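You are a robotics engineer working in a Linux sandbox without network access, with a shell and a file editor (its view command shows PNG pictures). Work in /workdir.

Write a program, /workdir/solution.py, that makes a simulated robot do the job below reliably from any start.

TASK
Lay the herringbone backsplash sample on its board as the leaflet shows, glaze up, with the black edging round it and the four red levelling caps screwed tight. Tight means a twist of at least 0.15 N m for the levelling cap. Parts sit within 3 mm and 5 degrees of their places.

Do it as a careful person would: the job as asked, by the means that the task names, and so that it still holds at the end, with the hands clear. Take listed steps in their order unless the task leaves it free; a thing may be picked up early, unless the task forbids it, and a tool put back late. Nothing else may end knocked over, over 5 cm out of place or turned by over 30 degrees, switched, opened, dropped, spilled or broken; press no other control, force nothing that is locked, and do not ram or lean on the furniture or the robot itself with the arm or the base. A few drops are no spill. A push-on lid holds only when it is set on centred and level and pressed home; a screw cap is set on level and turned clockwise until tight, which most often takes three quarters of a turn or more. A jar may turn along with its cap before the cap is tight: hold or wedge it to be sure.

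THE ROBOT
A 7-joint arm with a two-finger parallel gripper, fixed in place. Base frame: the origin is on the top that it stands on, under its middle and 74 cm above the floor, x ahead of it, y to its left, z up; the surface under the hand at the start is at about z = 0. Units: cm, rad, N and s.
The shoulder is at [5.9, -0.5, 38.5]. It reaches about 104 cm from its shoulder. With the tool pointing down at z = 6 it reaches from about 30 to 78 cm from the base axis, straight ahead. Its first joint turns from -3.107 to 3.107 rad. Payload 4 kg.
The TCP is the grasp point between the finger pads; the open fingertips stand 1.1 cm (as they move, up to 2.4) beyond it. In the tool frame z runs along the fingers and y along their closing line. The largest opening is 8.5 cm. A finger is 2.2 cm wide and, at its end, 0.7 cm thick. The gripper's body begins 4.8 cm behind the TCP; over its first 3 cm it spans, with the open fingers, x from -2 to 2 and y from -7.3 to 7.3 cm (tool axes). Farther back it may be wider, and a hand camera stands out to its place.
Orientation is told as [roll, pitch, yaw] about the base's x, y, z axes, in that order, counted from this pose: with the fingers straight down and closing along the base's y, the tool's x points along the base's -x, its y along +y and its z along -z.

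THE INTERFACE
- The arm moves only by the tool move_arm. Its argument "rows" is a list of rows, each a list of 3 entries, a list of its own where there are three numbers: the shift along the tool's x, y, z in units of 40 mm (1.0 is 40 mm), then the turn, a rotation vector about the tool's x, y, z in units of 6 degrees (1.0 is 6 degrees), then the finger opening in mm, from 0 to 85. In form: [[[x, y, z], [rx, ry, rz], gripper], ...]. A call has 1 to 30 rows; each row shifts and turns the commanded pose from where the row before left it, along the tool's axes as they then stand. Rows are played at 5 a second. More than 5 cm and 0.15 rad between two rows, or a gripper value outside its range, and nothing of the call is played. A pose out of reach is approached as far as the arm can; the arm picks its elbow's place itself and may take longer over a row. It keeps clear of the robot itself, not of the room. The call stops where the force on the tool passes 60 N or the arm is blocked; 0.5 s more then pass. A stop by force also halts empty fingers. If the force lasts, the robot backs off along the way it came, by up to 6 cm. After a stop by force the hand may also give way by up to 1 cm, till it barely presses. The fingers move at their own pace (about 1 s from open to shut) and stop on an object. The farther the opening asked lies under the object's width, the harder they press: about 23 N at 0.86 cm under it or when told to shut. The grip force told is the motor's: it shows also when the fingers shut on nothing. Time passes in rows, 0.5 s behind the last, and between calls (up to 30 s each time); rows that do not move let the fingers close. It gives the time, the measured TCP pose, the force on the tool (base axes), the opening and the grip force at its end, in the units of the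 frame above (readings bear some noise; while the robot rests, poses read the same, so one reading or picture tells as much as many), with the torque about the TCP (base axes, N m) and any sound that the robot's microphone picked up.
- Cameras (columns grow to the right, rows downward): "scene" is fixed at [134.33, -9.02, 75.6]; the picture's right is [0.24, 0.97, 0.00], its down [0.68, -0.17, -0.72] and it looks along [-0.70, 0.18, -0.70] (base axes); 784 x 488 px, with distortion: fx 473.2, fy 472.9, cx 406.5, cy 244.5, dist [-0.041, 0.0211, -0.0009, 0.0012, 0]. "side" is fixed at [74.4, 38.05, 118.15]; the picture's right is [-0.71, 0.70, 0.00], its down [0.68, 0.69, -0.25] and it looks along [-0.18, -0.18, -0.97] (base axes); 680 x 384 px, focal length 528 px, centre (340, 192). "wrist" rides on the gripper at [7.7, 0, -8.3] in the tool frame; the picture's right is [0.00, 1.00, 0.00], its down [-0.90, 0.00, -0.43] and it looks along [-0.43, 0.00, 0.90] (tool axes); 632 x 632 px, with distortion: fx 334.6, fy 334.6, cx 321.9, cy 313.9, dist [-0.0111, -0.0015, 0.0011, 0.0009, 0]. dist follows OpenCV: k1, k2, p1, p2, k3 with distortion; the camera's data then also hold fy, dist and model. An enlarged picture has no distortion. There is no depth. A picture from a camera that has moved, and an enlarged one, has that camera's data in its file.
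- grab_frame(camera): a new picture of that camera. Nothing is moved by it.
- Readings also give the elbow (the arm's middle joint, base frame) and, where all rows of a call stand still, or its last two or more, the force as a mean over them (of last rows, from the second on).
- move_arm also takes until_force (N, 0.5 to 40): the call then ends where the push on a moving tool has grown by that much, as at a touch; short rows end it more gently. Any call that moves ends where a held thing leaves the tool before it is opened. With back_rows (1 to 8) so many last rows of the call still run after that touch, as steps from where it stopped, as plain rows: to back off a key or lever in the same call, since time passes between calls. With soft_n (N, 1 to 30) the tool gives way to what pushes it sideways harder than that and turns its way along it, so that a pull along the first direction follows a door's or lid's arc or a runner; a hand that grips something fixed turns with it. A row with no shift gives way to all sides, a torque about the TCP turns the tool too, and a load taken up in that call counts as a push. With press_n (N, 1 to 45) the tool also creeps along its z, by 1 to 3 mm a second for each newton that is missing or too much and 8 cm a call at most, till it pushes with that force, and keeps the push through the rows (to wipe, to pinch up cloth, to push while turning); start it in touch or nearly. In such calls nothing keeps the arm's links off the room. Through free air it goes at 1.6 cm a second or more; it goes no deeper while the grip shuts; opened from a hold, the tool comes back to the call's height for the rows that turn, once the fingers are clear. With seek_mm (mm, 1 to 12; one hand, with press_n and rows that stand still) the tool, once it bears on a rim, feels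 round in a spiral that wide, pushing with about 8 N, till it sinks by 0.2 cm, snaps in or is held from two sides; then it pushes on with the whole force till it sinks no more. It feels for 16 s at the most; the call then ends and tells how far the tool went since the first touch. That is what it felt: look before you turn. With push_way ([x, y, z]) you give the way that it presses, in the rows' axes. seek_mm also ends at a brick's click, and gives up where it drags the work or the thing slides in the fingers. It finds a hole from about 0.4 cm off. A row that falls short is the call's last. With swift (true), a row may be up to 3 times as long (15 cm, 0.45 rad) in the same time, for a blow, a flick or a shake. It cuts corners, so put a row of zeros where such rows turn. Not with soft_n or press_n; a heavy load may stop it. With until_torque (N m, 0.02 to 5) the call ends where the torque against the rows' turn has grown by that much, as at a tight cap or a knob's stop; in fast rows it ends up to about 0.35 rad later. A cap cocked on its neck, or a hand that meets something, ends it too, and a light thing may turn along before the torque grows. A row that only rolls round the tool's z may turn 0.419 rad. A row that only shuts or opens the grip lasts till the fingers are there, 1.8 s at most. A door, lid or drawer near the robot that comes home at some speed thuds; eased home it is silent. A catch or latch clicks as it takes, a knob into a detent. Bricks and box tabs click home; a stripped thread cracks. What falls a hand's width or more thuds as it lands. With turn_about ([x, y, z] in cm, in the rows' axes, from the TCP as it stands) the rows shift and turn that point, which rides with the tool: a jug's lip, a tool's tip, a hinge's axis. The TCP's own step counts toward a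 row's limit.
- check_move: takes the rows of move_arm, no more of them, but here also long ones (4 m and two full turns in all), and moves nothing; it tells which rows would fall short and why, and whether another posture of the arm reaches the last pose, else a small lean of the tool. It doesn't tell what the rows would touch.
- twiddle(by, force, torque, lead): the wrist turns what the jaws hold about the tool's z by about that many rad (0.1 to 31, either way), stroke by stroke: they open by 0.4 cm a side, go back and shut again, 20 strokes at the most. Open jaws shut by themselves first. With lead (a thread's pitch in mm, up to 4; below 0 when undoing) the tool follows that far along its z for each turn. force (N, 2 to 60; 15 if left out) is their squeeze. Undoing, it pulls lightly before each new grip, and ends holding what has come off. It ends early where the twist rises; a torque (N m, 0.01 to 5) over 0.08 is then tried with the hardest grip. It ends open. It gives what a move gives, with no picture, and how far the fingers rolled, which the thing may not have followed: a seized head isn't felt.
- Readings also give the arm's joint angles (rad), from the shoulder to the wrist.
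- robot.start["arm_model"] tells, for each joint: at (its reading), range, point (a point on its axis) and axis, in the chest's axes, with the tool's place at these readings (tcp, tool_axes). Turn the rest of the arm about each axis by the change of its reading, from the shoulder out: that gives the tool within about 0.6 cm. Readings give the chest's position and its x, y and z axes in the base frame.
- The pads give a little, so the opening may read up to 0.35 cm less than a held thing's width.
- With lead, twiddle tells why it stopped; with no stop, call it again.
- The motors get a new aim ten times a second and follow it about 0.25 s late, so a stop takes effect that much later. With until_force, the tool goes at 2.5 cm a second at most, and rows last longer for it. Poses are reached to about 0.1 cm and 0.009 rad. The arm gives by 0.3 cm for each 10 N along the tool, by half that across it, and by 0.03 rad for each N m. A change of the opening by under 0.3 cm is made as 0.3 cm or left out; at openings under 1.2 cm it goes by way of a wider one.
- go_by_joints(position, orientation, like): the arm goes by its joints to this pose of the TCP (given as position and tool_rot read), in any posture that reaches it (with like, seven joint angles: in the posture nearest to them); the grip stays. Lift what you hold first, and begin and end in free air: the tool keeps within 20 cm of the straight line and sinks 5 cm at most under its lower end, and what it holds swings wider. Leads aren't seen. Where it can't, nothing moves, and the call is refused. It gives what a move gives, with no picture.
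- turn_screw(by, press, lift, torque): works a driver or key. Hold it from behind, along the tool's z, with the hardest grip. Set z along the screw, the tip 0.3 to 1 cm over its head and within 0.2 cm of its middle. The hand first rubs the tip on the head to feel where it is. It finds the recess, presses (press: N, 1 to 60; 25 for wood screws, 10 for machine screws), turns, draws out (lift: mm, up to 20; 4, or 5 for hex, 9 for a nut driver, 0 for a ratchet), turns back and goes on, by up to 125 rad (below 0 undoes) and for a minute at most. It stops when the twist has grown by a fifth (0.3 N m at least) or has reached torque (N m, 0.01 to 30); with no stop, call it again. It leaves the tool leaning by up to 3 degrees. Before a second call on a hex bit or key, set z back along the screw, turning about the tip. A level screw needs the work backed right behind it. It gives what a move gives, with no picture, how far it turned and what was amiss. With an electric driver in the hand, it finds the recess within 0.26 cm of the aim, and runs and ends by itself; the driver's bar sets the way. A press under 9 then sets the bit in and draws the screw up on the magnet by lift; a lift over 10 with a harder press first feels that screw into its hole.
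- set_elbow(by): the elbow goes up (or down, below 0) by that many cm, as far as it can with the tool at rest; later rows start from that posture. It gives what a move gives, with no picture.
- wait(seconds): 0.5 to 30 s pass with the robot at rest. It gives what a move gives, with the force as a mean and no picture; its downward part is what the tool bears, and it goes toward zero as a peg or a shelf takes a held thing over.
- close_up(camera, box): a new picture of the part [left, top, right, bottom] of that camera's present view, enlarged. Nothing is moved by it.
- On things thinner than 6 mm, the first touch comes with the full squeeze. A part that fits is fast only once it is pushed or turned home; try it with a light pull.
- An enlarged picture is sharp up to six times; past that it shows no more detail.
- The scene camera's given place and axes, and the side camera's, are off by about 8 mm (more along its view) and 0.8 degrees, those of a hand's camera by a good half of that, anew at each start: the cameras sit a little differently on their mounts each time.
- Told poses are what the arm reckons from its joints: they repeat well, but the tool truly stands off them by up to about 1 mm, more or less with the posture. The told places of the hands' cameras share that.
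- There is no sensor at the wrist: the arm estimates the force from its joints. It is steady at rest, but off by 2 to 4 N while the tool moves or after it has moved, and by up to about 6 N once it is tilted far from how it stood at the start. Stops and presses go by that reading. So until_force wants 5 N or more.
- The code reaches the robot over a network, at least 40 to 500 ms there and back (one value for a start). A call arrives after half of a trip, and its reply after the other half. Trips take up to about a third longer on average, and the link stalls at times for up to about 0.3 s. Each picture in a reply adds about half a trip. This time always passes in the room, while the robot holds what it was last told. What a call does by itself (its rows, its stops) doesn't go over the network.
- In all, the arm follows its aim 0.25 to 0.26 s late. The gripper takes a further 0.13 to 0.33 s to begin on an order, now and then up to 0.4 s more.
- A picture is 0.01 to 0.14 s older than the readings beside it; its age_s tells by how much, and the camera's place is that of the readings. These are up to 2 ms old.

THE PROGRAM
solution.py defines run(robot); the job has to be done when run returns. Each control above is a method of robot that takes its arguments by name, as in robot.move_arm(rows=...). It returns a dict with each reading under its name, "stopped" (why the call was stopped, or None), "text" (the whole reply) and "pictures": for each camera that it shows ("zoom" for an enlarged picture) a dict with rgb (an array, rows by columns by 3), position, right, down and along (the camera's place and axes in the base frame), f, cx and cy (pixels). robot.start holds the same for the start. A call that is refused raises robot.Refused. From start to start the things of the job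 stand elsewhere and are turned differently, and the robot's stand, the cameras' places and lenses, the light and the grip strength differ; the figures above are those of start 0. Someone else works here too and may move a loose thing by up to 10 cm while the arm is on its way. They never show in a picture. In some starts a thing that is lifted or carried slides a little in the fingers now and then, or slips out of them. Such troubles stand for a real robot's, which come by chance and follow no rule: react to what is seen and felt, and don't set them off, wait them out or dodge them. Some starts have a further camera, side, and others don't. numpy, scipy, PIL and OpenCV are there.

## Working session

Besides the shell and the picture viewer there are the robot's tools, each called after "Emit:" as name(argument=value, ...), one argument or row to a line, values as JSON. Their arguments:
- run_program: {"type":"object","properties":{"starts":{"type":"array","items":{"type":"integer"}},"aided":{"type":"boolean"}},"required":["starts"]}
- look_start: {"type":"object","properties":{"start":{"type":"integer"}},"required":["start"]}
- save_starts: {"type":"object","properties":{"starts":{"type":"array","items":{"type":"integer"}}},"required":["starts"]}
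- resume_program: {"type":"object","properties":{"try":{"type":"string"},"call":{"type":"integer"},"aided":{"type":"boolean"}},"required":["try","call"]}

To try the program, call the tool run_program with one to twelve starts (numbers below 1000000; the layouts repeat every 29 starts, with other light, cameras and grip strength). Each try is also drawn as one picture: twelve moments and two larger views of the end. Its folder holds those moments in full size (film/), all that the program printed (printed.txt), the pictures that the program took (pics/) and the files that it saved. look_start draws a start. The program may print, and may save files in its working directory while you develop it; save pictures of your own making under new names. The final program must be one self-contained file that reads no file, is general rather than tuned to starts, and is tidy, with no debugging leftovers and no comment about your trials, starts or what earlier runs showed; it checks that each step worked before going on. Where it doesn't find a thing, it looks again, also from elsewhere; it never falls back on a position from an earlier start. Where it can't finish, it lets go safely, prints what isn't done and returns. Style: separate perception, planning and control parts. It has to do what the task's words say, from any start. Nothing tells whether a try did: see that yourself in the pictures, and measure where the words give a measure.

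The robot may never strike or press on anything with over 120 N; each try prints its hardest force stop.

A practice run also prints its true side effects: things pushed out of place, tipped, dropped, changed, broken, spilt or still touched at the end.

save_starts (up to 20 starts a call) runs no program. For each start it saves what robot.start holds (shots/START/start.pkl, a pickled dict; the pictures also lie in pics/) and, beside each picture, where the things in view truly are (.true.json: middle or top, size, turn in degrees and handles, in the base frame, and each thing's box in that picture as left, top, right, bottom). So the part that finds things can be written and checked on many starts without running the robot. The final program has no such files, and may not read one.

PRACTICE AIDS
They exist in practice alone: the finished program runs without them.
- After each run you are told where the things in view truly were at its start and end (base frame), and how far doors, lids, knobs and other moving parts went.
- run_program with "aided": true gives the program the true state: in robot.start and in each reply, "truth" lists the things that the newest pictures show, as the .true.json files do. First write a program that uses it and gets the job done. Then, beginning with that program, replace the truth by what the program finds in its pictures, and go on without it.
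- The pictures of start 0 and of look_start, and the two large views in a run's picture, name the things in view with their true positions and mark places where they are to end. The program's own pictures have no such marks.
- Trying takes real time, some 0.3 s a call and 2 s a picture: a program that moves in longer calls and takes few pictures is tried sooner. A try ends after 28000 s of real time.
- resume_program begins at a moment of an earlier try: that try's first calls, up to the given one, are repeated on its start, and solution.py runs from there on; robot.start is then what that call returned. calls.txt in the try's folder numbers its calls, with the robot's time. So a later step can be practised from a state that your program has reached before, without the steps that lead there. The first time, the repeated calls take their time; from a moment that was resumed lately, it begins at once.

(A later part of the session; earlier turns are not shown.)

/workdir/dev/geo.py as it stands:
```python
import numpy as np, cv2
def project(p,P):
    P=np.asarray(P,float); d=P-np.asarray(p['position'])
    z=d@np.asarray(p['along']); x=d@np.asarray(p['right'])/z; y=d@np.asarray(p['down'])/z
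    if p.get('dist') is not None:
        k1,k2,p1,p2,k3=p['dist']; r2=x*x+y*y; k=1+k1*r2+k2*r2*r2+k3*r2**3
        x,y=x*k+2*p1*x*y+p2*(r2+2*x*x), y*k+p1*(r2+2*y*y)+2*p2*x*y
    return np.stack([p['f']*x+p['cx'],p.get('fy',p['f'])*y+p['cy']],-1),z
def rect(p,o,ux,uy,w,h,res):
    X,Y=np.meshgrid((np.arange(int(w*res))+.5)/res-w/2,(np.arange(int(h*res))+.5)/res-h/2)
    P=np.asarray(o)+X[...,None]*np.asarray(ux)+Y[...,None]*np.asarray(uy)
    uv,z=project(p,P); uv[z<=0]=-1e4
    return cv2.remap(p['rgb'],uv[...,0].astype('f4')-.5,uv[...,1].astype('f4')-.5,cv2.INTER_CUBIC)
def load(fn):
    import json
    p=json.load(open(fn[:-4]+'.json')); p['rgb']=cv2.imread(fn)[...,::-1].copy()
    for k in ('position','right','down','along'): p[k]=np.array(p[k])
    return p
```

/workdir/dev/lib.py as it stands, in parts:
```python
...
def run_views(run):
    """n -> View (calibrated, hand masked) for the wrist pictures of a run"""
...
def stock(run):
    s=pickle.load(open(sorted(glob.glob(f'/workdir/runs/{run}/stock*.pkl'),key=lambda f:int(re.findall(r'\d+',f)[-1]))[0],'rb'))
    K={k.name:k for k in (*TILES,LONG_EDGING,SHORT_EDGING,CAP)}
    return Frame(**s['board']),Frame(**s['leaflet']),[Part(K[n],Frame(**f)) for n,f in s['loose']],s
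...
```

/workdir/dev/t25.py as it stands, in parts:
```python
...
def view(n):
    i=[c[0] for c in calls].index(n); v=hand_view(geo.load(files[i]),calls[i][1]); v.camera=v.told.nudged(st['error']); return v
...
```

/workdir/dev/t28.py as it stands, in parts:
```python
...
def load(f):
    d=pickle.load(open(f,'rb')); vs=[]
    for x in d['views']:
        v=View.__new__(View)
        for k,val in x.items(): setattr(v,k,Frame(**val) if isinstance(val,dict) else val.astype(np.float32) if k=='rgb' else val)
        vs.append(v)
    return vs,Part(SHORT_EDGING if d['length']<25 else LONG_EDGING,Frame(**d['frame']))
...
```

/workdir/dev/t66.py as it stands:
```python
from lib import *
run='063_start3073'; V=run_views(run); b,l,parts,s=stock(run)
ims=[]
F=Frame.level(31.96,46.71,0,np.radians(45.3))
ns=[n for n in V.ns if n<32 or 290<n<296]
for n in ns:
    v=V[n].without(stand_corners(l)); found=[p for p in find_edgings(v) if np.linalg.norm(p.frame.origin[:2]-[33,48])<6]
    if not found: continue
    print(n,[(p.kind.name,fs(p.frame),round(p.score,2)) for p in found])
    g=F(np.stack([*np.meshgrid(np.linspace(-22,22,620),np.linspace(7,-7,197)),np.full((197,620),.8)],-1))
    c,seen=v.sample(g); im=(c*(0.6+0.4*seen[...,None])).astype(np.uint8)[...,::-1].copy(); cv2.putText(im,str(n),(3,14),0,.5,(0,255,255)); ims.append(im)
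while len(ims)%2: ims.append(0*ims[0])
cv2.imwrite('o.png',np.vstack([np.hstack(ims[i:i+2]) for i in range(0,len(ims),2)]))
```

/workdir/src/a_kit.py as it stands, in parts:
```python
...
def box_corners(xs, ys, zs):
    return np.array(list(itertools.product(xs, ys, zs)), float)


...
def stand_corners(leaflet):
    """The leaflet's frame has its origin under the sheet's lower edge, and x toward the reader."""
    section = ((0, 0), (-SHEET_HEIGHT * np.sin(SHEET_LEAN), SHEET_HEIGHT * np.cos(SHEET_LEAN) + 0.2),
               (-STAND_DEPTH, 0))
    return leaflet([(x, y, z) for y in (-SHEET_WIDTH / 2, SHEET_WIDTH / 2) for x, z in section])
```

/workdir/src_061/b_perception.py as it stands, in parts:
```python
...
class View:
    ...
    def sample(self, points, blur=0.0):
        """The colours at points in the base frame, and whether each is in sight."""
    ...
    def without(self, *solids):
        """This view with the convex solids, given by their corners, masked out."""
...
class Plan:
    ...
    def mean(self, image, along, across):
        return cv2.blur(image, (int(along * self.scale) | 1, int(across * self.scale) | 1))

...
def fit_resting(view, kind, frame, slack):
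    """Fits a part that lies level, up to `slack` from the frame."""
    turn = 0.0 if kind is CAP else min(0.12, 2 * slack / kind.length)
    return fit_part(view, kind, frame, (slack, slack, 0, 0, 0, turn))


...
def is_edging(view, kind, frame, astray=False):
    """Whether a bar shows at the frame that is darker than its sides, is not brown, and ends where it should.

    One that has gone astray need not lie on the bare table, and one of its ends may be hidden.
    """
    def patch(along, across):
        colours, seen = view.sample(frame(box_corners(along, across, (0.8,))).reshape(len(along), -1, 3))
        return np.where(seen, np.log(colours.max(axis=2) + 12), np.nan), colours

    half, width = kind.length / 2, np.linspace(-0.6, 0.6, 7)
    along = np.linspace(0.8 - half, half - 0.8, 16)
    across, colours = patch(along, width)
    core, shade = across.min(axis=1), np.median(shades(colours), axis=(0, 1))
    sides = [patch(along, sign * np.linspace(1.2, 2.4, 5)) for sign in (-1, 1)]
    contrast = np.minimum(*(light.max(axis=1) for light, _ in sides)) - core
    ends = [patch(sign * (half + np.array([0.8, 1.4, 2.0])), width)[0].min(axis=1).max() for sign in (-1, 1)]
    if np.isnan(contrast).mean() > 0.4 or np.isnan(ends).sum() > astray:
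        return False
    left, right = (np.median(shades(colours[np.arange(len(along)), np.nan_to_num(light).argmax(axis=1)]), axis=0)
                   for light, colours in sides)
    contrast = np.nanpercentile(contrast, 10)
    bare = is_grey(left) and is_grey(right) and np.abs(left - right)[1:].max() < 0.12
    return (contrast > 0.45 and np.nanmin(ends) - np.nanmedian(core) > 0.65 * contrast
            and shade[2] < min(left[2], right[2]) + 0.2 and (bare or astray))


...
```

View /workdir/dev/o.png

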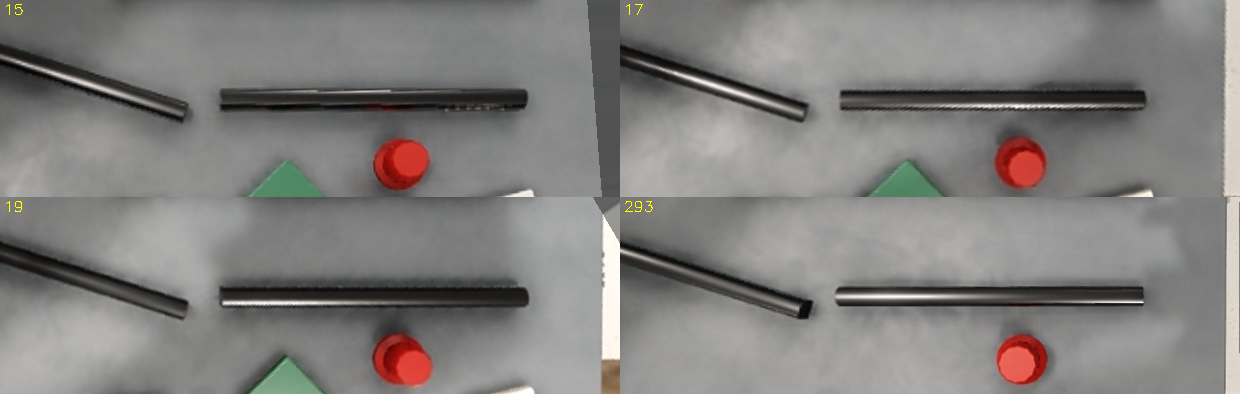

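```bash
cd /workdir/dev; cat > t72.py <<'E'
from lib import *
def profile(view,kind,frame):
    def patch(along, across):
        colours, seen = view.sample(frame(box_corners(along, across, (0.8,))).reshape(len(along), -1, 3))
        return np.where(seen, np.log(colours.max(axis=2) + 12), np.nan), colours
    half,width=kind.length/2,np.linspace(-.6,.6,7)
    along=np.arange(0.8-half,half-0.79,0.5)
    core=patch(along,width)[0].min(axis=1)
    sides=[patch(along, sign*np.linspace(1.2,2.4,5))[0].max(axis=1) for sign in (-1,1)]
    return core,np.minimum(*sides)-core
out=[]
for run in sys.argv[2:]:
    try: V=run_views(run); b,l,parts,s=stock(run)
    except Exception as e: print(run,'skip',e); continue
    known=[p for p in parts if p.kind.shape=='edging']
    ns=[n for n in V.ns if n<32]+[n for n in V.ns if 260<n<420][::3]
    for n in ns:
        v=V[n].without(stand_corners(l))
        for p in known:
            fit=fit_resting(v,p.kind,p.frame,1.0); fit=fit_resting(v,p.kind,fit.frame,0.2)
            if fit.sighted>.75 and fit.support>.55 and is_edging(v,p.kind,fit.frame):
                core,c=profile(v,p.kind,fit.frame)
                out.append((run,n,p.kind.name,fit.support,core,c,fit.frame.origin,fit.frame.angle))
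pickle.dump(out,open(sys.argv[1],'wb'))
E
R=$(cd ../runs; ls -d 057_* 058_* 060_* 061_* 063_*); set -- $R; A=$(echo $R | cut -d' ' -f1-27); B=$(echo $R | cut -d' ' -f28-)
(time python3 t72.py t72a.pkl $A) 2>&1 | tail -5 & (python3 t72.py t72b.pkl $B | tail) ; wait
python3 - <<'E'
import pickle,numpy as np
o=pickle.load(open('t72a.pkl','rb'))+pickle.load(open('t72b.pkl','rb'))
rows=[]
for run,n,k,sup,core,c,org,ang in o:
    pair=np.maximum(c[1:],c[:-1]); g=np.nanmin(pair); m=np.nanmedian(c)
    rows.append((g,g/m,np.nanmin(c),np.nanpercentile(c,10),m,sup,run,n,k))
rows.sort(); print(len(rows))
for r in rows[:25]: print(np.round(r[:6],2),r[6:])
print('supports',np.percentile([r[5] for r in rows],[0,1,2,5,10,50]))
for r in sorted(rows,key=lambda r:r[5])[:20]: print(np.round(r[:6],2),r[6:])
E
```

```text
real	0m41.561s
user	0m39.140s
sys	0m0.373s
581
[-0.06 -0.04 -0.08  0.99  1.5   0.75] ('063_start3073', 19, 'long edging')
[0.03 0.02 0.01 0.75 1.41 0.8 ] ('063_start3073', 15, 'long edging')
[0.04 0.03 0.04 0.95 1.32 0.75] ('063_start3073', 17, 'long edging')
[0.55 0.67 0.54 0.62 0.83 0.9 ] ('061_start3062', 5, 'short edging')
[0.56 0.68 0.55 0.64 0.81 0.9 ] ('060_start3062', 5, 'short edging')
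[0.57 0.72 0.56 0.61 0.79 1.  ] ('057_start3028', 17, 'long edging')
[0.58 0.67 0.57 0.65 0.86 1.  ] ('057_start3026', 5, 'short edging')
[0.59 0.58 0.56 0.64 1.   1.  ] ('063_start3078', 3, 'long edging')
[0.59 0.72 0.55 0.65 0.82 0.75] ('061_start3094', 5, 'long edging')
[0.6  0.74 0.59 0.65 0.81 0.75] ('057_start3036', 5, 'long edging')
[0.61 0.62 0.53 0.64 0.98 0.95] ('061_start3094', 9, 'short edging')
[0.61 0.64 0.59 0.7  0.95 0.95] ('057_start3036', 9, 'short edging')
[0.61 0.61 0.55 0.64 1.   1.  ] ('060_start3061', 3, 'long edging')
[0.63 0.69 0.61 0.65 0.9  0.9 ] ('061_start3071', 17, 'long edging')
[0.63 0.7  0.61 0.72 0.89 1.  ] ('060_start3064', 3, 'short edging')
[0.63 0.39 0.4  0.94 1.62 0.7 ] ('057_start3034', 7, 'long edging')
[0.65 0.78 0.59 0.67 0.84 1.  ] ('060_start3070', 333, 'long edging')
[0.67 0.79 0.64 0.69 0.84 0.85] ('058_start3042', 5, 'long edging')
[0.67 0.84 0.67 0.71 0.8  1.  ] ('058_start3045', 19, 'long edging')
[0.68 0.77 0.68 0.73 0.88 0.95] ('060_start3070', 5, 'long edging')
[0.68 0.7  0.65 0.75 0.98 0.95] ('058_start3040', 5, 'short edging')
[0.7  0.76 0.68 0.74 0.92 1.  ] ('061_start3099', 17, 'long edging')
[0.7  0.83 0.68 0.74 0.85 0.95] ('057_start3034', 3, 'long edging')
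[0.7  0.74 0.68 0.72 0.96 0.95] ('057_start3028', 313, 'short edging')
[0.71 0.82 0.7  0.73 0.87 1.  ] ('057_start3028', 290, 'long edging')
supports [0.57894737 0.6        0.6        0.6        0.68421053 0.95      ]
[0.96 0.79 0.9  0.98 1.21 0.58] ('057_start3038', 9, 'short edging')
[0.95 0.81 0.95 1.05 1.18 0.6 ] ('057_start3028', 9, 'short edging')
[0.98 0.86 0.94 0.98 1.14 0.6 ] ('061_start3062', 3, 'short edging')
[1.   0.67 0.87 1.16 1.49 0.6 ] ('061_start3062', 7, 'long edging')
[1.01 0.68 0.96 1.16 1.49 0.6 ] ('060_start3062', 7, 'long edging')
[1.01 0.74 0.84 1.01 1.37 0.6 ] ('063_start3078', 7, 'short edging')
[1.12 0.62 1.09 1.19 1.8  0.6 ] ('058_start3047', 7, 'long edging')
[1.14 0.78 1.14 1.24 1.46 0.6 ] ('060_start3064', 7, 'short edging')
[1.16 0.8  1.13 1.17 1.44 0.6 ] ('057_start3028', 11, 'long edging')
[1.18 0.79 1.08 1.25 1.48 0.6 ] ('061_start3094', 3, 'short edging')
[1.26 0.84 1.23 1.34 1.5  0.6 ] ('057_start3034', 7, 'short edging')
[1.31 0.72 1.27 1.38 1.83 0.6 ] ('058_start3042', 13, 'short edging')
[1.4  0.91 1.31 1.4  1.55 0.6 ] ('061_start3099', 15, 'short edging')
[1.43 0.79 1.34 1.53 1.81 0.6 ] ('063_start3077', 11, 'short edging')
[1.45 0.77 1.45 1.58 1.89 0.6 ] ('058_start3048', 11, 'short edging')
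[1.48 0.87 1.32 1.49 1.7  0.6 ] ('061_start3094', 11, 'short edging')
[1.53 0.84 1.48 1.6  1.83 0.6 ] ('063_start3083', 11, 'short edging')
[1.54 0.92 1.45 1.53 1.67 0.6 ] ('057_start3036', 11, 'short edging')
[1.57 0.93 1.57 1.62 1.69 0.6 ] ('058_start3045', 11, 'short edging')
[1.57 0.94 1.56 1.58 1.67 0.6 ] ('057_start3028', 11, 'short edging')
```

```bash
cd /workdir; python3 - <<'E'
p='src/b_perception.py'; s=open(p).read()
old='''    """Whether a bar shows at the frame that is darker than its sides, is not brown, and ends where it should.
'''
new='''    """Whether an unbroken bar shows at the frame that is darker than its sides, not brown, and ends where it should.
'''
assert old in s; s=s.replace(old,new)
old='''    along = np.linspace(0.8 - half, half - 0.8, 16)
'''
new='''    along = np.arange(0.8 - half, half - 0.6, 0.5)
'''
assert old in s; s=s.replace(old,new)
old='''    if np.isnan(contrast).mean() > 0.4 or np.isnan(ends).sum() > astray:
        return False
'''
new='''    if np.isnan(contrast).mean() > 0.4 or np.isnan(ends).sum() > astray:
        return False
    if np.any((contrast < 0.25) & (core > np.nanmedian(core) + 0.4)):  # the table shows through
        return False
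'''
assert old in s; s=s.replace(old,new)
open(p,'w').write(s)
E
cd dev; python3 t66.py; cat ../src/c_planning.py | sed -n 1,330p
```

```text
15 [('short edging', '(35.07 49.86 -0.00 | 45.4)', np.float64(1.0))]
17 [('short edging', '(35.20 49.72 0.00 | 45.1)', np.float64(1.0))]
19 [('short edging', '(35.21 49.70 0.00 | 45.4)', np.float64(1.0))]
293 [('short edging', '(35.07 49.74 0.00 | 45.3)', np.float64(1.0))]
# ======================================================================================================
# Planning
# ======================================================================================================

FINGERS_DOWN = np.diag([1.0, -1.0, -1.0])
CLEARANCE = 1.2  # kept between the arm and tall things
LEAST_CLEARANCE = 0.9  # where there is no other way
GRIP_CLEARANCES = (1.17, 1.13, 1.08, LEAST_CLEARANCE)  # asked for in turn at the spot where a part is taken
CLUTTER_HEIGHT = 13.0
CLUTTER_WEIGHT = 0.05  # clearance lost for each cm too near to a patch on the table, which may be a mere shadow
SLIDING_OPENING = 1.6
RELEASE_HEIGHT = TILE_TOP + 0.08  # of the fingertips over the board: just above the tiles next door
SKEW, ROLL_BACK = 0.35, 1.05  # the hand's roll as it takes a rolled edging, and how far it then turns the other way
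GENTLE_PITCHES = (0.0, 0.1, -0.1)
STEEP_PITCHES = (0.0, 0.1, -0.1, 0.25, -0.25, 0.4, -0.4, 0.55, 0.7, 0.82)


def hand_axes(angles):
    """Tool axes for heading, pitch and roll. The camera is toward the heading; pitch points the fingers that way."""
    return Rotation.from_euler("ZYX", np.asarray(angles) * [1, -1, 1]).as_matrix() @ FINGERS_DOWN


def hand_pose(point, heading, pitch=0.0, roll=0.0):
    return Frame(hand_axes((heading, pitch, roll)), np.array(point, float))


def coordinates(pose):
    """x, y, z, heading, pitch and roll, with the heading counted so that it stays within the wrist's range."""
    heading, pitch, roll = Rotation.from_matrix(pose.axes @ FINGERS_DOWN).as_euler("ZYX")
    outward = np.arctan2(pose.origin[1], pose.origin[0])
    return np.array([*pose.origin, outward + wrap(heading - outward), -pitch, roll])


def between(start, end, stride, turn):
    """Coordinates on the straight way between two others, no more than a stride and a turn apart."""
    change = end - start
    count = max(np.linalg.norm(change[:3]) / stride, np.linalg.norm(change[3:]) / turn, 1)
    return np.linspace(start, end, int(np.ceil(count)) + 1)


def raised(pose, by):
    return Frame(pose.axes, pose.origin + by * UP)


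def finger_points(opening, behind=(0.0,)):
    """Points on the fingers' inner and outer faces in the tool's frame, that far behind their tips."""
    sides = np.outer((-1, 1), (opening / 2, opening / 2 + FINGER_THICKNESS)).ravel()
    return box_corners(np.linspace(-1, 1, 5) * FINGER_WIDTH / 2, sides, fingertip(opening) - np.array(behind))


def lowest_finger(pose, opening):
    return pose(finger_points(opening))[:, 2].min()


def hand_balls(opening):
    """Balls (x, y, z, radius) in the tool's frame that wrap the hand and the wrist."""
    half, tip = opening / 2, fingertip(opening)
    balls = [(0, 0, -9, 4.2), (0, 0, -13.5, 4.5), (0, 0, -18, 4.8), (0, 0, -22.5, 4.8), (0, 0, -27, 5.0),
             (-3.8, 0, -10, 2.0), (4.5, 0, -10, 2.5)]
    for side in (-1, 1):
        balls += [(0, side * (half + 0.3), tip - 1.0, 1.2), (0, side * (half + 0.6), tip - 3.0, 1.3),
                  (0, side * (half + 1.2), tip - 5.0, 1.9), (0, side * (3.9 + half / 3), -6.5, 2.2),
                  (7.7, side * 0.9, -9.2, 2.5), (6.0, side * 2.6, -15.5, 2.6)]
    return np.array(balls)


def prism_distance(one, other):
    """The distance from a solid, given the signed distances from its section and from its extent."""
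    return np.hypot(np.maximum(one, 0), np.maximum(other, 0)) + np.minimum(np.maximum(one, other), 0)


def leaflet_distance(leaflet, points):
    """The distance from the sheet, from the foot that it stands on and from the strut between them."""
    x, y, z = np.moveaxis(leaflet.local(points), -1, 0)
    out, up = x * np.cos(SHEET_LEAN) + z * np.sin(SHEET_LEAN), z * np.cos(SHEET_LEAN) - x * np.sin(SHEET_LEAN)
    sheet = prism_distance(np.abs(out) - 0.3, up - SHEET_HEIGHT - 0.2)
    foot = prism_distance(np.abs(x + STAND_DEPTH / 2) - STAND_DEPTH / 2, z - 0.3)
    strut = np.maximum.reduce([out, up - SHEET_HEIGHT, -x - STAND_DEPTH])
    return np.minimum(prism_distance(np.minimum(sheet, foot), np.abs(y) - SHEET_WIDTH / 2),
                      prism_distance(strut, np.abs(y) - 12))


class Linkage:
    """The arm as upper arm, forearm and hand, with the elbow up."""

    def __init__(self, start):
        model = start["arm_model"]
        chest = Frame(np.array(start["chest axes"], float).T, np.array(start["chest position"], float))
        points, axes = chest([*model["point"], model["tcp"]]), np.array(model["axis"]) @ chest.axes.T
        self.shoulder = np.array([*points[0, :2], points[1, 2]])
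        self.upper, self.fore, self.hand = (abs((points[i + 2] - points[i]) @ axes[i + 1]) for i in (1, 3, 5))
        self.most_bend = model["range"][3][1] - 0.08

    def solve(self, origins, fingers):
        """Azimuth, the upper arm's lean, the elbow's bend, and where the elbow and the wrist are."""
        wrist = origins - self.hand * fingers
        reach = wrist - self.shoulder
        span, azimuth = np.linalg.norm(reach, axis=1), np.arctan2(reach[:, 1], reach[:, 0])
        bend = np.arccos(np.clip((span ** 2 - self.upper ** 2 - self.fore ** 2) / (2 * self.upper * self.fore), -1, 1))
        lean = np.arccos(reach[:, 2] / span) - np.arctan2(self.fore * np.sin(bend),
                                                          self.upper + self.fore * np.cos(bend))
        upward = np.column_stack([np.sin(lean) * np.cos(azimuth), np.sin(lean) * np.sin(azimuth), np.cos(lean)])
        return azimuth, lean, bend, self.shoulder + self.upper * upward, wrist

    def foot_distance(self, points):
        """The distance from the parts of the robot that stand still."""
        plate = rectangle_distance(Frame.level(*PLATE_MIDDLE), *PLATE_SIZE, points)
        return np.minimum.reduce([prism_distance(plate, points[..., 2] - PLATE_TOP),
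                                  np.linalg.norm(points[..., :2] - self.shoulder[:2], axis=-1) - COLUMN_RADIUS,
                                  np.linalg.norm(points[..., :2] - POST, axis=-1) - POST_RADIUS])

    def posture(self, pose):
        """Joint angles near to those for a pose that is upright or leans along its heading."""
        azimuth, lean, bend, _, _ = (value[0] for value in self.solve(pose.origin[None], pose.axes[None, :, 2]))
        fingers = np.arctan2(pose.axes[:, 2] @ direction(azimuth), pose.axes[2, 2]) % (2 * np.pi)
        turn = wrap(coordinates(pose)[3] - azimuth)
        return [float(angle) for angle in (azimuth, lean, 0, bend, 0, fingers - lean - bend, turn)]

    def links(self, rows, fingers):
        """Whether each row of coordinates is in easy reach, and points along the arm for it."""
        azimuth, _, bend, elbow, wrist = self.solve(rows[:, :3], fingers)
        wrist_bend = np.arccos(np.clip(((wrist - elbow) * fingers).sum(axis=1) / self.fore, -1, 1))
        easy = ((bend > 0.33) & (bend < self.most_bend) & (wrist_bend < 1.9)
                & (np.abs(rows[:, 3] - azimuth) < 2.45) & (np.abs(azimuth) < 1.8))
        points = [elbow + share * (wrist - elbow) for share in np.linspace(0, 1, 8)]
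        points += [elbow + share * (self.shoulder - elbow) for share in np.linspace(0.1, 0.6, 6)]
        return easy, np.stack(points, axis=1)


def top_of(part):
    return heights(part.kind, part.frame).max()


@dataclass
class Scene:
    """What is known of the work: `laid` holds the part that lies in each finished place."""
    board: Frame
    leaflet: Frame
    table: Table = None
    loose: list = field(default_factory=list)
    laid: dict = field(default_factory=dict)

    def move_board(self, board):
        change, self.board = board * self.board.inverse(), board
        for part in self.laid.values():
            part.frame = change * part.frame

    def wanted(self, kind):
        return sum(place.kind is kind and place not in self.laid for place in PLACES)

    def lacks(self, kind):
        """Whether fewer parts of the kind are known for sure than are wanted."""
        return self.wanted(kind) > sum(part.kind is kind and part.score > 0 and not part.failures
                                       for part in self.loose)

    def is_on_stud(self, part):
        gaps = np.linalg.norm(self.board.local(part.frame.origin)[:2] - STUDS, axis=1)
        return part.kind is CAP and part.frame.lean < 0.4 and gaps.min() < 0.9

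    def slot_under(self, part):
        """The free place that an edging lies along, in it or on it; or None."""
        for place in PLACES:
            miss = place_frame(self.board, place).inverse() * part.frame
            if (part.kind.shape == "edging" and place.kind is part.kind and place not in self.laid
                    and np.all(np.abs([*miss.origin[:2], np.sin(miss.angle)]) < (2.5, 0.6, 0.05))):
                return place
        return None

    def low_distance(self, points, but=None):
        """The distance from the board with its rim, spacers and studs, and from the parts."""
        z, outside = points[..., 2], board_distance(self.board, points)
        rim = np.maximum(outside, -outside - RIM_WIDTH)
        gaps = [prism_distance(outside, z - BED), prism_distance(rim, z - RIM_TOP)]
        for middles, radius, top in ((STUDS, STUD_RADIUS, STUD_TOP), (SPACERS[:, :2], SPACER_RADIUS, RIM_TOP)):
            nearest = np.linalg.norm(self.board.local(points)[..., None, :2] - middles, axis=-1).min(axis=-1)
            gaps.append(prism_distance(nearest - radius, z - top))
        gaps += [prism_distance(part_distance(part, points), z - top_of(part))
                 for part in (*self.loose, *self.laid.values()) if part is not but]
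        return np.min(gaps, axis=0)

    def travel_height(self):
        """How high the underside of a carried part has to be."""
        return max([STUD_TOP, *map(top_of, (*self.loose, *self.laid.values()))]) + 0.9

    def above(self, pose, part):
        """The tool's pose at a part, raised as far as that part has to be for travel."""
        return raised(pose, self.travel_height() - heights(part.kind, part.frame).min())


@dataclass
class Move:
    """A part is to be carried to `goal`; or slid there along `track`, or by `nudges`, with the fingers on its top."""
    part: Part
    hold: Frame  # the tool in the part's frame
    opening: float
    goal: Frame
    cost: float
    place: Place = None
    track: list = None
    nudges: list = None

    @property
    def first_pose(self):
        return self.part.frame * self.hold


def holds(kind, pitches, astray=False):
    """(cost, the tool in the part's frame) for the ways of gripping a part across its width.

    A part that has gone astray may have to be taken farther from its middle, or with a smaller bite.
    """
    offsets = (0,) if kind is CAP else (0, -0.7, 0.7) if kind.length == kind.width else (0, -1, 1, -2.1, 2.1)
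    if astray and kind is not CAP:
        offsets += (-0.3 * kind.length, 0.3 * kind.length)
    leans = [(pitch, 0.0) for pitch in pitches]
    if kind.shape == "edging":
        leans += [(0.0, roll) for roll in (-0.08, 0.08, -0.16, 0.16)]
    lifts = (0, 0.2, 0.4) if astray else (0,)
    for turn, offset, (pitch, roll), lift in itertools.product(kind.turns, offsets, leans, lifts):
        pose = hand_pose(direction(turn) * (offset + np.sin(pitch) * FINGER_WIDTH / 2), turn, pitch, roll)
        pose = pose.nudged([0, 0, -fingertip(kind.grip_width), 0, 0, 0])
        height = kind.grip_height - min(abs(pitch), 0.1) * 1.2 + lift
        yield 1.5 * abs(offset) + 40 * abs(pitch) + 60 * abs(roll) + 20 * lift, raised(
            pose, height - lowest_finger(pose, kind.grip_width))


def cap_righting_holds(cap):
    """(cost, hold) for gripping a toppled cap, whose axis leans toward its x, from the side of its top."""
    for slant, (heading, sign) in itertools.product((0.0, 0.2, 0.4, 0.6, 0.8), ((np.pi, -1), (0.0, 1))):
        across = cap.frame.lean - slant  # between the fingers and the cap's axis
        if cap.is_upturned:
            tip = np.array([np.sin(across), 0, CAP_FLANGE / 2 - np.cos(across)])
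        else:
            across = np.clip(across, 0, QUARTER)
            tip = np.array([0.5 * np.sin(across), 0, 0.8 + np.sin(across) * FINGER_WIDTH / 2])
        if sign * slant < 0.65:
            yield 5 * abs(slant - 0.6), hand_pose(tip, heading, sign * across).nudged(
                [0, 0, -fingertip(cap.grip_width), 0, 0, 0])


def skew_holds(edging, sides):
    """(cost, hold) for gripping an edging askew: to have room to roll it back, or to lean off a thing beside it."""
    offsets = (0, -1.5, 1.5, -3, 3, -0.3 * edging.kind.length, 0.3 * edging.kind.length)
    for side, (heading, sign), offset in itertools.product(sides, ((0, 1), (np.pi, -1)), offsets):
        yield abs(offset), hand_pose((offset, 0, 0.78), heading, 0, sign * side * SKEW).nudged(
            [0, 0, -fingertip(edging.grip_width), 0, 0, 0])


def ways_to_hold(part, pitches):
    """(cost, hold) for the part as it lies."""
    if part.kind is CAP and part.is_toppled:
        return list(cap_righting_holds(part))
    usual = list(holds(part.kind, pitches, part.astray))
    if part.roll:
        return [*skew_holds(part, [np.sign(part.roll)]), *((cost + 50, hold) for cost, hold in usual)]
    if part.kind.shape == "edging" and not part.astray:
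        return usual + [(cost + 70, hold) for cost, hold in skew_holds(part, (-1, 1))]
    return usual


def is_askew(hold):
    return abs(hold.axes[2, 1]) > 0.8 * SKEW


def feels_rolled(part, hold, width):
    """Whether an edging that was thought upright is as wide between the fingers as only a rolled one is."""
    return part.kind.shape == "edging" and not part.is_toppled and width > part.kind.width + 0.05 + abs(hold.axes[2, 1])


def pressing_pose(point, heading, pitch, opening):
    """The tool with the lowest edge of its fingertips on a point."""
    edge = [-np.sign(pitch) * FINGER_WIDTH / 2, 0, fingertip(opening)]
    return hand_pose(point - hand_axes((heading, pitch, 0)) @ edge, heading, pitch)


def squared(hold):
    """The hold once the closing pads have rolled the part square to them; in a skew grip friction prevents that."""
    roll = 0.0 if is_askew(hold) else np.arcsin(hold.axes[2, 1])
    return hold.nudged([0, 0, fingertip(0), roll, 0, 0]).nudged([0, 0, -fingertip(0), 0, 0, 0])


def landing_lean(part, hold):
    """How a shifted part is set down: level, or if it is toppled so that it falls onto its next face."""
    if is_askew(hold):
        edge = Frame.level(0, np.sign(part.roll) * part.kind.width / 2)
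        return edge.nudged([0, 0, 0, -np.sign(part.roll) * ROLL_BACK, 0, 0]) * edge.inverse()
    if part.kind is not CAP or not part.is_toppled:
        return Frame.level(0, 0)
    lean = np.clip(np.arccos(-hold.axes[2, 2]) - 0.6, 0, 2.1 if part.is_upturned else 0.55)
    frame = Frame.level(0, 0).nudged([0, 0, 0, 0, lean, 0])
    return raised(frame, -frame(np.vstack(cap_solids()))[:, 2].min())


def release_pose(move, hold):
    """Where the tool lets go of a part that it holds in that way."""
    pose = move.goal * hold
    if move.place is None or move.part.kind is CAP:
        return pose
    return raised(pose, max(RELEASE_HEIGHT - lowest_finger(pose, move.part.grip_width), 0))


def away_from_studs(place):
    """The direction, in the board's frame, that takes a part off the studs beside its place, not under it."""
    frame, push = Frame.level(place.x, place.y, 0, place.angle), np.zeros(3)
    half = np.array([place.kind.length, place.kind.width, 0]) / 2
    for stud in frame.local(np.column_stack([STUDS, np.zeros(4)])):
        gap = np.clip(stud, -half, half) - stud
        if 0 < np.linalg.norm(gap) < 0.6:
            push += frame.axes @ gap / np.linalg.norm(gap)
    return np.clip(push, -1, 1)


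def away_from_rim(place):
    """The direction, in the board's frame, from the rim's square edge toward the spacers' slopes."""
    corners = Frame.level(place.x - RIM_MIDDLE[0], place.y - RIM_MIDDLE[1], 0, place.angle)(part_corners(place.kind))
    near = np.abs(corners[:, :2]) > RIM_INSIDE - 0.2
    return np.array([*-np.sign((np.sign(corners[:, :2]) * near).sum(axis=0)), 0])


def towards(board, frame):
    """The direction across a part that points to the middle of the board."""
    return frame.axes[:, 1] * np.sign(frame.local(board.origin)[1])


def tile_nudges(tile, target):
    """Small steps that take a tile from where it lies to its cell, and then round it: wider after each failure."""
    frame = tile.frame
    turn = min((wrap(target.angle + QUARTER * count - frame.angle) for count in range(4)), key=abs)
    start, end = np.array([*frame.origin[:2], frame.angle]), np.array([*target.origin[:2], frame.angle + turn])
    count = max(np.linalg.norm(end[:2] - start[:2]) / 0.4, abs(turn) / 0.06)
```

```bash
cd /workdir; sed -n 330,640p src/c_planning.py
```

```text
    count = max(np.linalg.norm(end[:2] - start[:2]) / 0.4, abs(turn) / 0.06)
    way = [Frame.level(x, y, 0, angle) for x, y, angle in np.linspace(start, end, int(count) + 2)]
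    ring = 0.2 * max(tile.failures, 1) * np.array([(1, 1), (-1, 1), (-1, -1), (1, -1), (1, 1), (0, 0)])
    way += [way[-1] * Frame.level(x, y) for x, y in ring]
    return [after * before.inverse() for before, after in zip(way, way[1:])]


def edging_nudges(onward, inward):
    """Small steps that take an edging off the rim, in a zigzag along its slot, and then to and fro till it sinks."""
    steps = [0.2 * inward] + [0.35 * onward + 0.25 * sign * inward for sign in (0, -1, 1, -1, 1, 0, 0, 0)]
    steps += [-0.2 * inward] + [-0.7 * onward, 0.7 * onward] * 4
    return [Frame.level(*step) for step in steps]


class Planner:
    """Chooses grips, ways and viewpoints that the arm can reach without touching anything."""

    def __init__(self, linkage, scene, grip_clearance=LEAST_CLEARANCE):
        self.linkage, self.scene, self.grip_clearance = linkage, scene, grip_clearance

    def clearance(self, rows, opening, load=None):
        """How far the arm and a held (kind, frame in the tool's) stay from tall things; -9 out of reach."""
        rows = np.atleast_2d(rows)
        axes, balls = hand_axes(rows[:, 3:]), hand_balls(opening)
        if load:
            kind, frame = load
            stretch, radius = (kind.length - kind.width) / 2, 0.6 * kind.width
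            middles = frame([(x, 0, kind.height / 2) for x in np.linspace(-stretch, stretch, 15)])
            balls = np.vstack([balls, np.column_stack([middles, np.full(15, radius)])])
        easy, links = self.linkage.links(rows, axes[:, :, 2])
        centres = rows[:, None, :3] + np.einsum("nij,bj->nbi", axes, balls[:, :3])
        gaps = [leaflet_distance(self.scene.leaflet, centres) - balls[:, 3],
                leaflet_distance(self.scene.leaflet, links) - 5.5,
                self.linkage.foot_distance(centres) - balls[:, 3]]
        if self.scene.table:
            clutter = prism_distance(self.scene.table.clutter_distance(centres), centres[..., 2] - CLUTTER_HEIGHT)
            spare = clutter - balls[:, 3] - 1.0
            gaps.append(CLEARANCE + np.maximum(spare, CLUTTER_WEIGHT * spare))
        return np.where(easy, np.concatenate(gaps, axis=1).min(axis=1), -9.0)

    def strain(self, poses, opening, lift=6.0, least=LEAST_CLEARANCE):
        """What it costs to work at each pose and to rise from it; infinite where that can't be done."""
        rows = np.array([coordinates(pose) for pose in poses])
        gap = np.minimum(self.clearance(rows, opening), self.clearance(rows + [0, 0, lift, 0, 0, 0], opening))
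        twist = np.abs(rows[:, 3] - np.arctan2(rows[:, 1], rows[:, 0]))
        cost = twist + 6 * np.maximum(twist - 1.7, 0) + np.maximum(4 - gap, 0) + 25 * (gap < CLEARANCE)
        return np.where(gap >= least, cost, np.inf)

    def body_is_clear(self, pose, part, opening):
        """Whether the hand behind its fingers stays off the table, the board and the other parts."""
        body = hand_balls(opening)
        body = body[body[:, 2] < -2]
        centres = pose(body[:, :3])
        return (np.minimum(self.scene.low_distance(centres, part), centres[:, 2]) - body[:, 3]).min() > 0.2

    def finger_room(self, pose, part):
        """The room beside the fingers as they hold the part; none if the hand's body meets something low."""
        if not self.body_is_clear(pose, part, part.grip_width):
            return 0.0
        for room in (1.4, 1.0, 0.7, 0.5):
            fingers = np.vstack([finger_points(part.grip_width + 2 * out, (0, 0.8, 1.6, 2.4, 3.2))
                                 for out in (0, room / 2, room)])
            if self.scene.low_distance(pose(fingers), part).min() > 0:
                return room
        return 0.0

    def grips(self, part, pitches):
        """(cost, hold, opening) for the grips that suit the part where it lies, the best first."""
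        costs, ways = zip(*ways_to_hold(part, pitches))
        costs = costs + 5 * part.failures * np.random.default_rng(part.failures).random(len(costs))
        costs += self.strain([part.frame * hold for hold in ways], part.grip_width + 1.4, least=self.grip_clearance)
        most = 0.6 if self.scene.slot_under(part) else np.inf  # so that the outer finger comes down on the rim
        for index in np.argsort(costs)[:np.isfinite(costs).sum()]:
            room = min(self.finger_room(part.frame * ways[index], part), most)
            if room:
                yield costs[index] + 3 * (1.4 - room), ways[index], part.grip_width + room

    def laying(self, part, place):
        """The best move that takes the part straight to its place, or None."""
        scene, moves = self.scene, []
        if part.is_toppled:
            return None
        bias = 0.04 * away_from_studs(place) + (0.1 if part.kind.shape == "tile" else 0.05) * away_from_rim(place)
        target = place_frame(scene.board * Frame.level(*bias), place)
        studs = scene.board(np.column_stack([STUDS, np.zeros(4)]))
        pitches = (0.0,) if part.kind is CAP else GENTLE_PITCHES
        square_grips = (grip for grip in self.grips(part, pitches) if not is_askew(grip[1]))
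        for cost, hold, opening in itertools.islice(square_grips, 24):
            options = [Move(part, hold, opening, target * Frame.level(0, 0, 0, turn), cost, place)
                       for turn in part.kind.turns]
            poses = [release_pose(move, squared(hold)) for move in options]
            for move, pose, strain in zip(options, poses, self.strain(poses, WIDEST if part.kind is CAP else opening)):
                fingers = pose(finger_points(part.grip_width + 0.4))
                if np.isfinite(strain) and np.linalg.norm((fingers[:, None] - studs)[..., :2], axis=-1).min() > 0.85:
                    moves.append(replace(move, cost=cost + strain))
        return min(moves, key=lambda move: move.cost, default=None)

    def is_handy(self, part, frame):
        """Whether the part could be gripped from straight above, with reach to spare, if it lay there."""
        if not 27 < np.linalg.norm((frame.origin - self.linkage.shoulder)[:2]) < 70.5:
            return False
        poses = [frame * hold for cost, hold in holds(part.kind, (0.0,)) if cost == 0]
        strains = self.strain(poses, WIDEST)
        return any(strain < 4 and self.finger_room(pose, part) >= 1.0 for pose, strain in zip(poses, strains))

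    def obstacles(self, part, margin):
        """A lookup of what lies at points round the part: one bit for each loose part, the top bit for the rest."""
        scene, scale, half = self.scene, 4, 200
        steps = np.arange(-half, half + 1) / scale
        points = box_corners(steps, steps, (0,)).reshape(len(steps), -1, 3) + part.frame.origin * [1, 1, 0]
        fixed = np.minimum.reduce([board_distance(scene.board, points), leaflet_distance(scene.leaflet, points) - 0.7,
                                   scene.table.room(points)])
        bits = (fixed < margin).astype(np.int64) << 62
        for index, other in enumerate(scene.loose[:62]):
            if other is not part:
                bits |= (part_distance(other, points) < margin).astype(np.int64) << index

        def lookup(places):
            """For x, y and angle of the part along the last axis, the bits of all that it would touch."""
            x, y = np.meshgrid(np.linspace(-0.5, 0.5, int(part.kind.length / 1.3) + 2) * part.kind.length,
                               np.linspace(-0.5, 0.5, 4) * part.kind.width)
            spots = (places[..., :1] + 1j * places[..., 1:2] - complex(*part.frame.origin[:2])
                     + (x + 1j * y).ravel() * np.exp(1j * places[..., 2:])) * scale
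            rows, columns = (np.clip(np.rint(v).astype(int) + half, 0, 2 * half) for v in (spots.real, spots.imag))
            return np.bitwise_or.reduce(bits[rows, columns], axis=-1)
        return lookup

    def places_round(self, part, radius, spacing, turns):
        """x, y and angle for the part at places within easy reach, and what it costs to bring it there."""
        steps = np.arange(-radius, radius + 0.1, spacing)
        change = box_corners(steps, steps, turns)
        places = change + [*part.frame.origin[:2], part.frame.angle]
        span = np.linalg.norm(places[:, :2] - self.linkage.shoulder[:2], axis=1)
        cost = np.hypot(change[:, 0], change[:, 1]) + 8 * np.abs(change[:, 2])
        order = [i for i in np.argsort(cost) if 27 < span[i] < 70.5]
        return places[order], cost[order]

    def slides(self, part):
        """(move, the parts in its way) for straight slides that make a tile handy, those least hindered first."""
        ends, costs = self.places_round(part, 33, 1.5, np.radians([0, -15, 15, -30, 30, -50, 50, -70, 70]))
        start, lookup = np.array([*part.frame.origin[:2], part.frame.angle]), self.obstacles(part, 0.4)
        met = self.obstacles(part, 1.5)(ends)
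        for share in np.linspace(0.06, 1, 16):
            met |= lookup(start + share * (ends - start))
        costs = costs + [np.inf if bits >> 62 else 100 * bin(bits).count("1") for bits in met]
        for index in np.argsort(costs)[:min(np.isfinite(costs).sum(), 300)]:
            blockers = [other for bit, other in enumerate(self.scene.loose[:62]) if met[index] >> bit & 1]
            others = [other for other in self.scene.loose if other not in blockers]
            unhindered = Planner(self.linkage, replace(self.scene, loose=others), self.grip_clearance)
            goal = Frame.level(*ends[index, :2], 0, ends[index, 2])
            track = unhindered.is_handy(part, goal) and unhindered.track(part, goal)
            if track:
                hold = part.frame.inverse() * track[0]
                yield Move(part, hold, SLIDING_OPENING, goal, 20 + costs[index], track=track), blockers

    def track(self, part, goal):
        """Poses for fingers that press on a tile, if need be near its end, and take it to the goal; or None."""
        def are_free(poses):
            return np.isfinite(self.strain(poses, SLIDING_OPENING, 4, self.grip_clearance))

        turn, stretch = wrap(goal.angle - part.frame.angle), (part.kind.length - part.kind.width) / 2
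        outward = np.arctan2(part.frame.origin[1], part.frame.origin[0] - self.linkage.shoulder[0])
        near_end = -np.sign(part.frame.axes[:, 0] @ direction(outward)) * (stretch + 0.8)
        pitches = np.array([*STEEP_PITCHES[3:], 0.95])
        for along, swing in itertools.product((0, near_end), (0, -0.25, 0.25, -0.5, 0.5, -0.8, 0.8, -1.3, 1.3)):
            ends = np.array([[*frame([along, 0, part.kind.height]), outward + swing + turned]
                             for frame, turned in ((part.frame, 0), (goal, turn))])
            usable = [pitches[are_free([pressing_pose(end[:3], end[3], pitch, SLIDING_OPENING) for pitch in pitches])]
                      for end in ends]
            pairs = sorted((pair for pair in itertools.product(*usable) if pair[0] * pair[1] > 0),
                           key=lambda pair: abs(pair[0]) + 2 * abs(pair[0] - pair[1]))
            for pair in pairs[:4]:
                poses = [pressing_pose(row[:3], *row[3:], SLIDING_OPENING)
                         for row in np.linspace(*np.column_stack([ends, pair]), 13)]
                if are_free(poses).all() and all(self.body_is_clear(pose, part, SLIDING_OPENING) for pose in poses):
                    return poses
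        return None

    def shifting(self, part, keep_clear=None):
        """A move that sets the part down on a free spot where it is handy, or None."""
        grips = list(itertools.islice(self.grips(part, STEEP_PITCHES), 4))
        if not grips:
            return None
        spots, costs = self.places_round(part, 42, 2.0, np.radians(np.arange(-90, 91, 30)))
        free = self.obstacles(part, 3.5 if part.is_toppled else 2.0)(spots) == 0
        leans = [landing_lean(part, hold) for _, hold, _ in grips]
        for spot, cost in zip(spots[free], costs[free]):
            level = Frame.level(*spot[:2], 0, spot[2])
            if keep_clear is not None and part_distance(Part(part.kind, level), keep_clear).min() < 7:
                continue
            strains = self.strain([level * lean * hold for lean, (_, hold, _) in zip(leans, grips)], WIDEST)
            for lean, (effort, hold, opening), strain in zip(leans, grips, strains):
                if strain < 25 and self.finger_room(level * lean * hold, part) >= 1.0 and self.is_handy(part, level):
                    return Move(part, hold, opening, level * lean, 50 + effort + cost)
        return None

    def fetching(self, part, depth=2):
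        """A move that brings a part nearer to being handy: of that part, or of one in its way; or None."""
        slidable = part.kind.shape == "tile" and not part.astray
        slide, blockers = next(self.slides(part), (None, ())) if slidable else (None, ())
        if slide and not blockers:
            return slide
        move = self.shifting(part)
        if move or not depth:
            return move
        way = np.linspace(part.frame.origin, slide.goal.origin, 12) if slide else part.frame.origin[None]
        beside = [p for p in self.scene.loose
                  if p is not part and part_distance(p, part.frame(part_corners(part.kind))).min() < 3]
        for other in sorted(blockers or beside, key=lambda p: np.linalg.norm(p.frame.origin)):
            move = self.shifting(other, way) or self.fetching(other, depth - 1)
            if move:
                return replace(move, cost=move.cost + 100)
        return None

    def nudging(self, part, place):
        """A move for a tile that has just missed its cell, or an edging that has fallen on its slot; or None."""
        target = place_frame(self.scene.board, place)
        miss = target.inverse() * part.frame
        if (part.kind.shape == "tile" and np.linalg.norm(miss.origin[:2]) < 2.0 and miss.origin[2] < 1.3
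                and np.abs(wrap(miss.angle + part.kind.turns)).min() < 0.3):
            return Move(part, None, 0.0, target, 0.0, place, nudges=tile_nudges(part, target))
        if self.scene.slot_under(part) is place and not part.failures:
            return Move(part, None, 0.0, target, 0.0, place)
        return None

    def next_move(self, place):
        """The next thing to do so that a part comes to the place, or None. Strays are dealt with first."""
        movable = [part for part in self.scene.loose if part.failures < 4]
        strays = [part for part in movable if part.astray]
        for parts, clearance in itertools.product((strays, movable), GRIP_CLEARANCES):
            planner = Planner(self.linkage, self.scene, clearance)
            suited = [part for part in parts if part.kind is place.kind]
            for plan, chosen in ((lambda part: planner.nudging(part, place), suited),
                                 (lambda part: planner.laying(part, place), suited),
                                 (planner.fetching, strays if parts is strays else suited)):
                moves = [move for move in map(plan, chosen) if move]
                if moves:
                    return min(moves, key=lambda move: move.cost + 15 * (move.part.failures + (not move.part.score)))
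        return None

    def touching(self, point, angle, opening, near):
        """A pose, as like `near` as may be, with the fingertips on a point and square to that angle; or None."""
        options = box_corners(angle + QUARTER * np.arange(4), (0, 0.1, -0.1, 0.25), (0,))[:, :2]
        poses = [pressing_pose(point, heading, pitch, opening) for heading, pitch in options]
        costs = 8 * np.abs(wrap(options[:, 0] - coordinates(near)[3])) + 150 * np.abs(options[:, 1])
        costs += self.strain(poses, opening)
        return poses[np.argmin(costs)] if np.isfinite(costs).any() else None

    def viewpoint(self, point, distance, near, mount):
        """A pose, as like `near` as may be, from which the wrist camera sees the point above the fingers."""
        heading, pitch = coordinates(near)[3:5]
        options = box_corners((0, -0.5, 0.5, -1, 1, -1.6, 1.6, -2.4, 2.4), (0, 0.2, -0.2, 0.45, -0.45, 0.7),
                              (1, 1.4, 2))
        poses, costs = [], []
        for (turn, lean, stretch), rise in itertools.product(options, (0.14, 0.4)):
            pose = hand_pose(np.zeros(3), heading + turn, np.clip(pitch + lean, -0.45, 0.85))
            sight = mount(distance * stretch * np.array([0, -np.sin(rise), np.cos(rise)]))
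            poses.append(Frame(pose.axes, point - pose(sight)))
            costs.append(6 * abs(turn) + 8 * abs(lean) + 8 * (stretch - 1) + 4 * rise)
        costs = costs + self.strain(poses, WIDEST, 0)
        for index in np.argsort(costs)[:np.isfinite(costs).sum()]:
            line = np.linspace(poses[index](mount.origin), point, 30)[:-3]
            if (lowest_finger(poses[index], 0) > self.scene.travel_height()
                    and leaflet_distance(self.scene.leaflet, line).min() > 2):
                return poses[index]
        return None

    def route(self, start, goal, opening, load=None):
        """Poses to pass on a free way to the goal, as low and as short as may be; or None."""
        first, last = coordinates(start), coordinates(goal)
        roomy = min(CLEARANCE, *self.clearance([first, last], opening, load))
        for needed, count in ((roomy, 600), (roomy, 2000), (min(roomy, LEAST_CLEARANCE), 2000)):
            def is_free(a, b):
                return self.clearance(between(a, b, 1.5, 0.1), opening, load).min() > needed - 0.05

            if is_free(first, last):
                return [goal]
            stops = self.roadmap_way(first, last, count, needed, opening, load)
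            way, at = [], 0
            while stops and at < len(stops) - 1:
                at = max(i for i in range(at + 1, len(stops)) if i == at + 1 or is_free(stops[at], stops[i]))
                way.append(hand_pose(stops[at][:3], *stops[at][3:]))
            if way:
                return way
        return None

    def roadmap_way(self, first, last, count, needed, opening, load):
        """The shortest free chain through coordinates that are strewn round the straight way; or None."""
        random = np.random.default_rng(count)
        shares = np.clip(random.uniform(-0.2, 1.2, (count, 2)), 0, 1)
        nodes = first + shares[:, [0, 0, 0, 1, 0, 0]] * (last - first)
        nodes[:, :2] += random.normal(size=(count, 2)) * random.choice([3, 8, 16], (count, 1))
        nodes[:, 3] += random.normal(size=count) * random.choice([0, 0.6], count)
        leans = random.choice([0, 0, 0, 0.25, -0.25], count)
        nodes[:, 4] += leans
        nodes[:, 2] += random.choice([0, 0, 0, 0, 9, 19, 29], count) + np.abs(leans) * (load[0].length if load else 4)
        nodes = np.vstack([first, last, nodes[self.clearance(nodes, opening, load) > needed]])
        scaled = nodes * [1, 1, 1, 10, 20, 20]
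        lengths, near = (found[:, 1:] for found in cKDTree(scaled).query(scaled, min(13, len(nodes))))
        rows = np.linspace(nodes[:, None], nodes[near], 10)[1:-1].reshape(-1, 6)
        gaps = np.concatenate([self.clearance(chunk, opening, load) for chunk in np.array_split(rows, 8)])
        one, slot = np.nonzero(gaps.reshape(8, *near.shape).min(axis=0) > needed - 0.05)
        heights = nodes[one, 2] + nodes[near[one, slot], 2]
        costs = lengths[one, slot] * (heights if load else 1) + 1e-6
        graph = csr_matrix((costs, (one, near[one, slot])), shape=(len(nodes),) * 2)
        onward, chain = dijkstra(graph, directed=False, indices=1, return_predecessors=True)[1], [0]
        while chain[-1] not in (1, -9999):
            chain.append(onward[chain[-1]])
        return list(nodes[chain]) if chain[-1] == 1 else None
```

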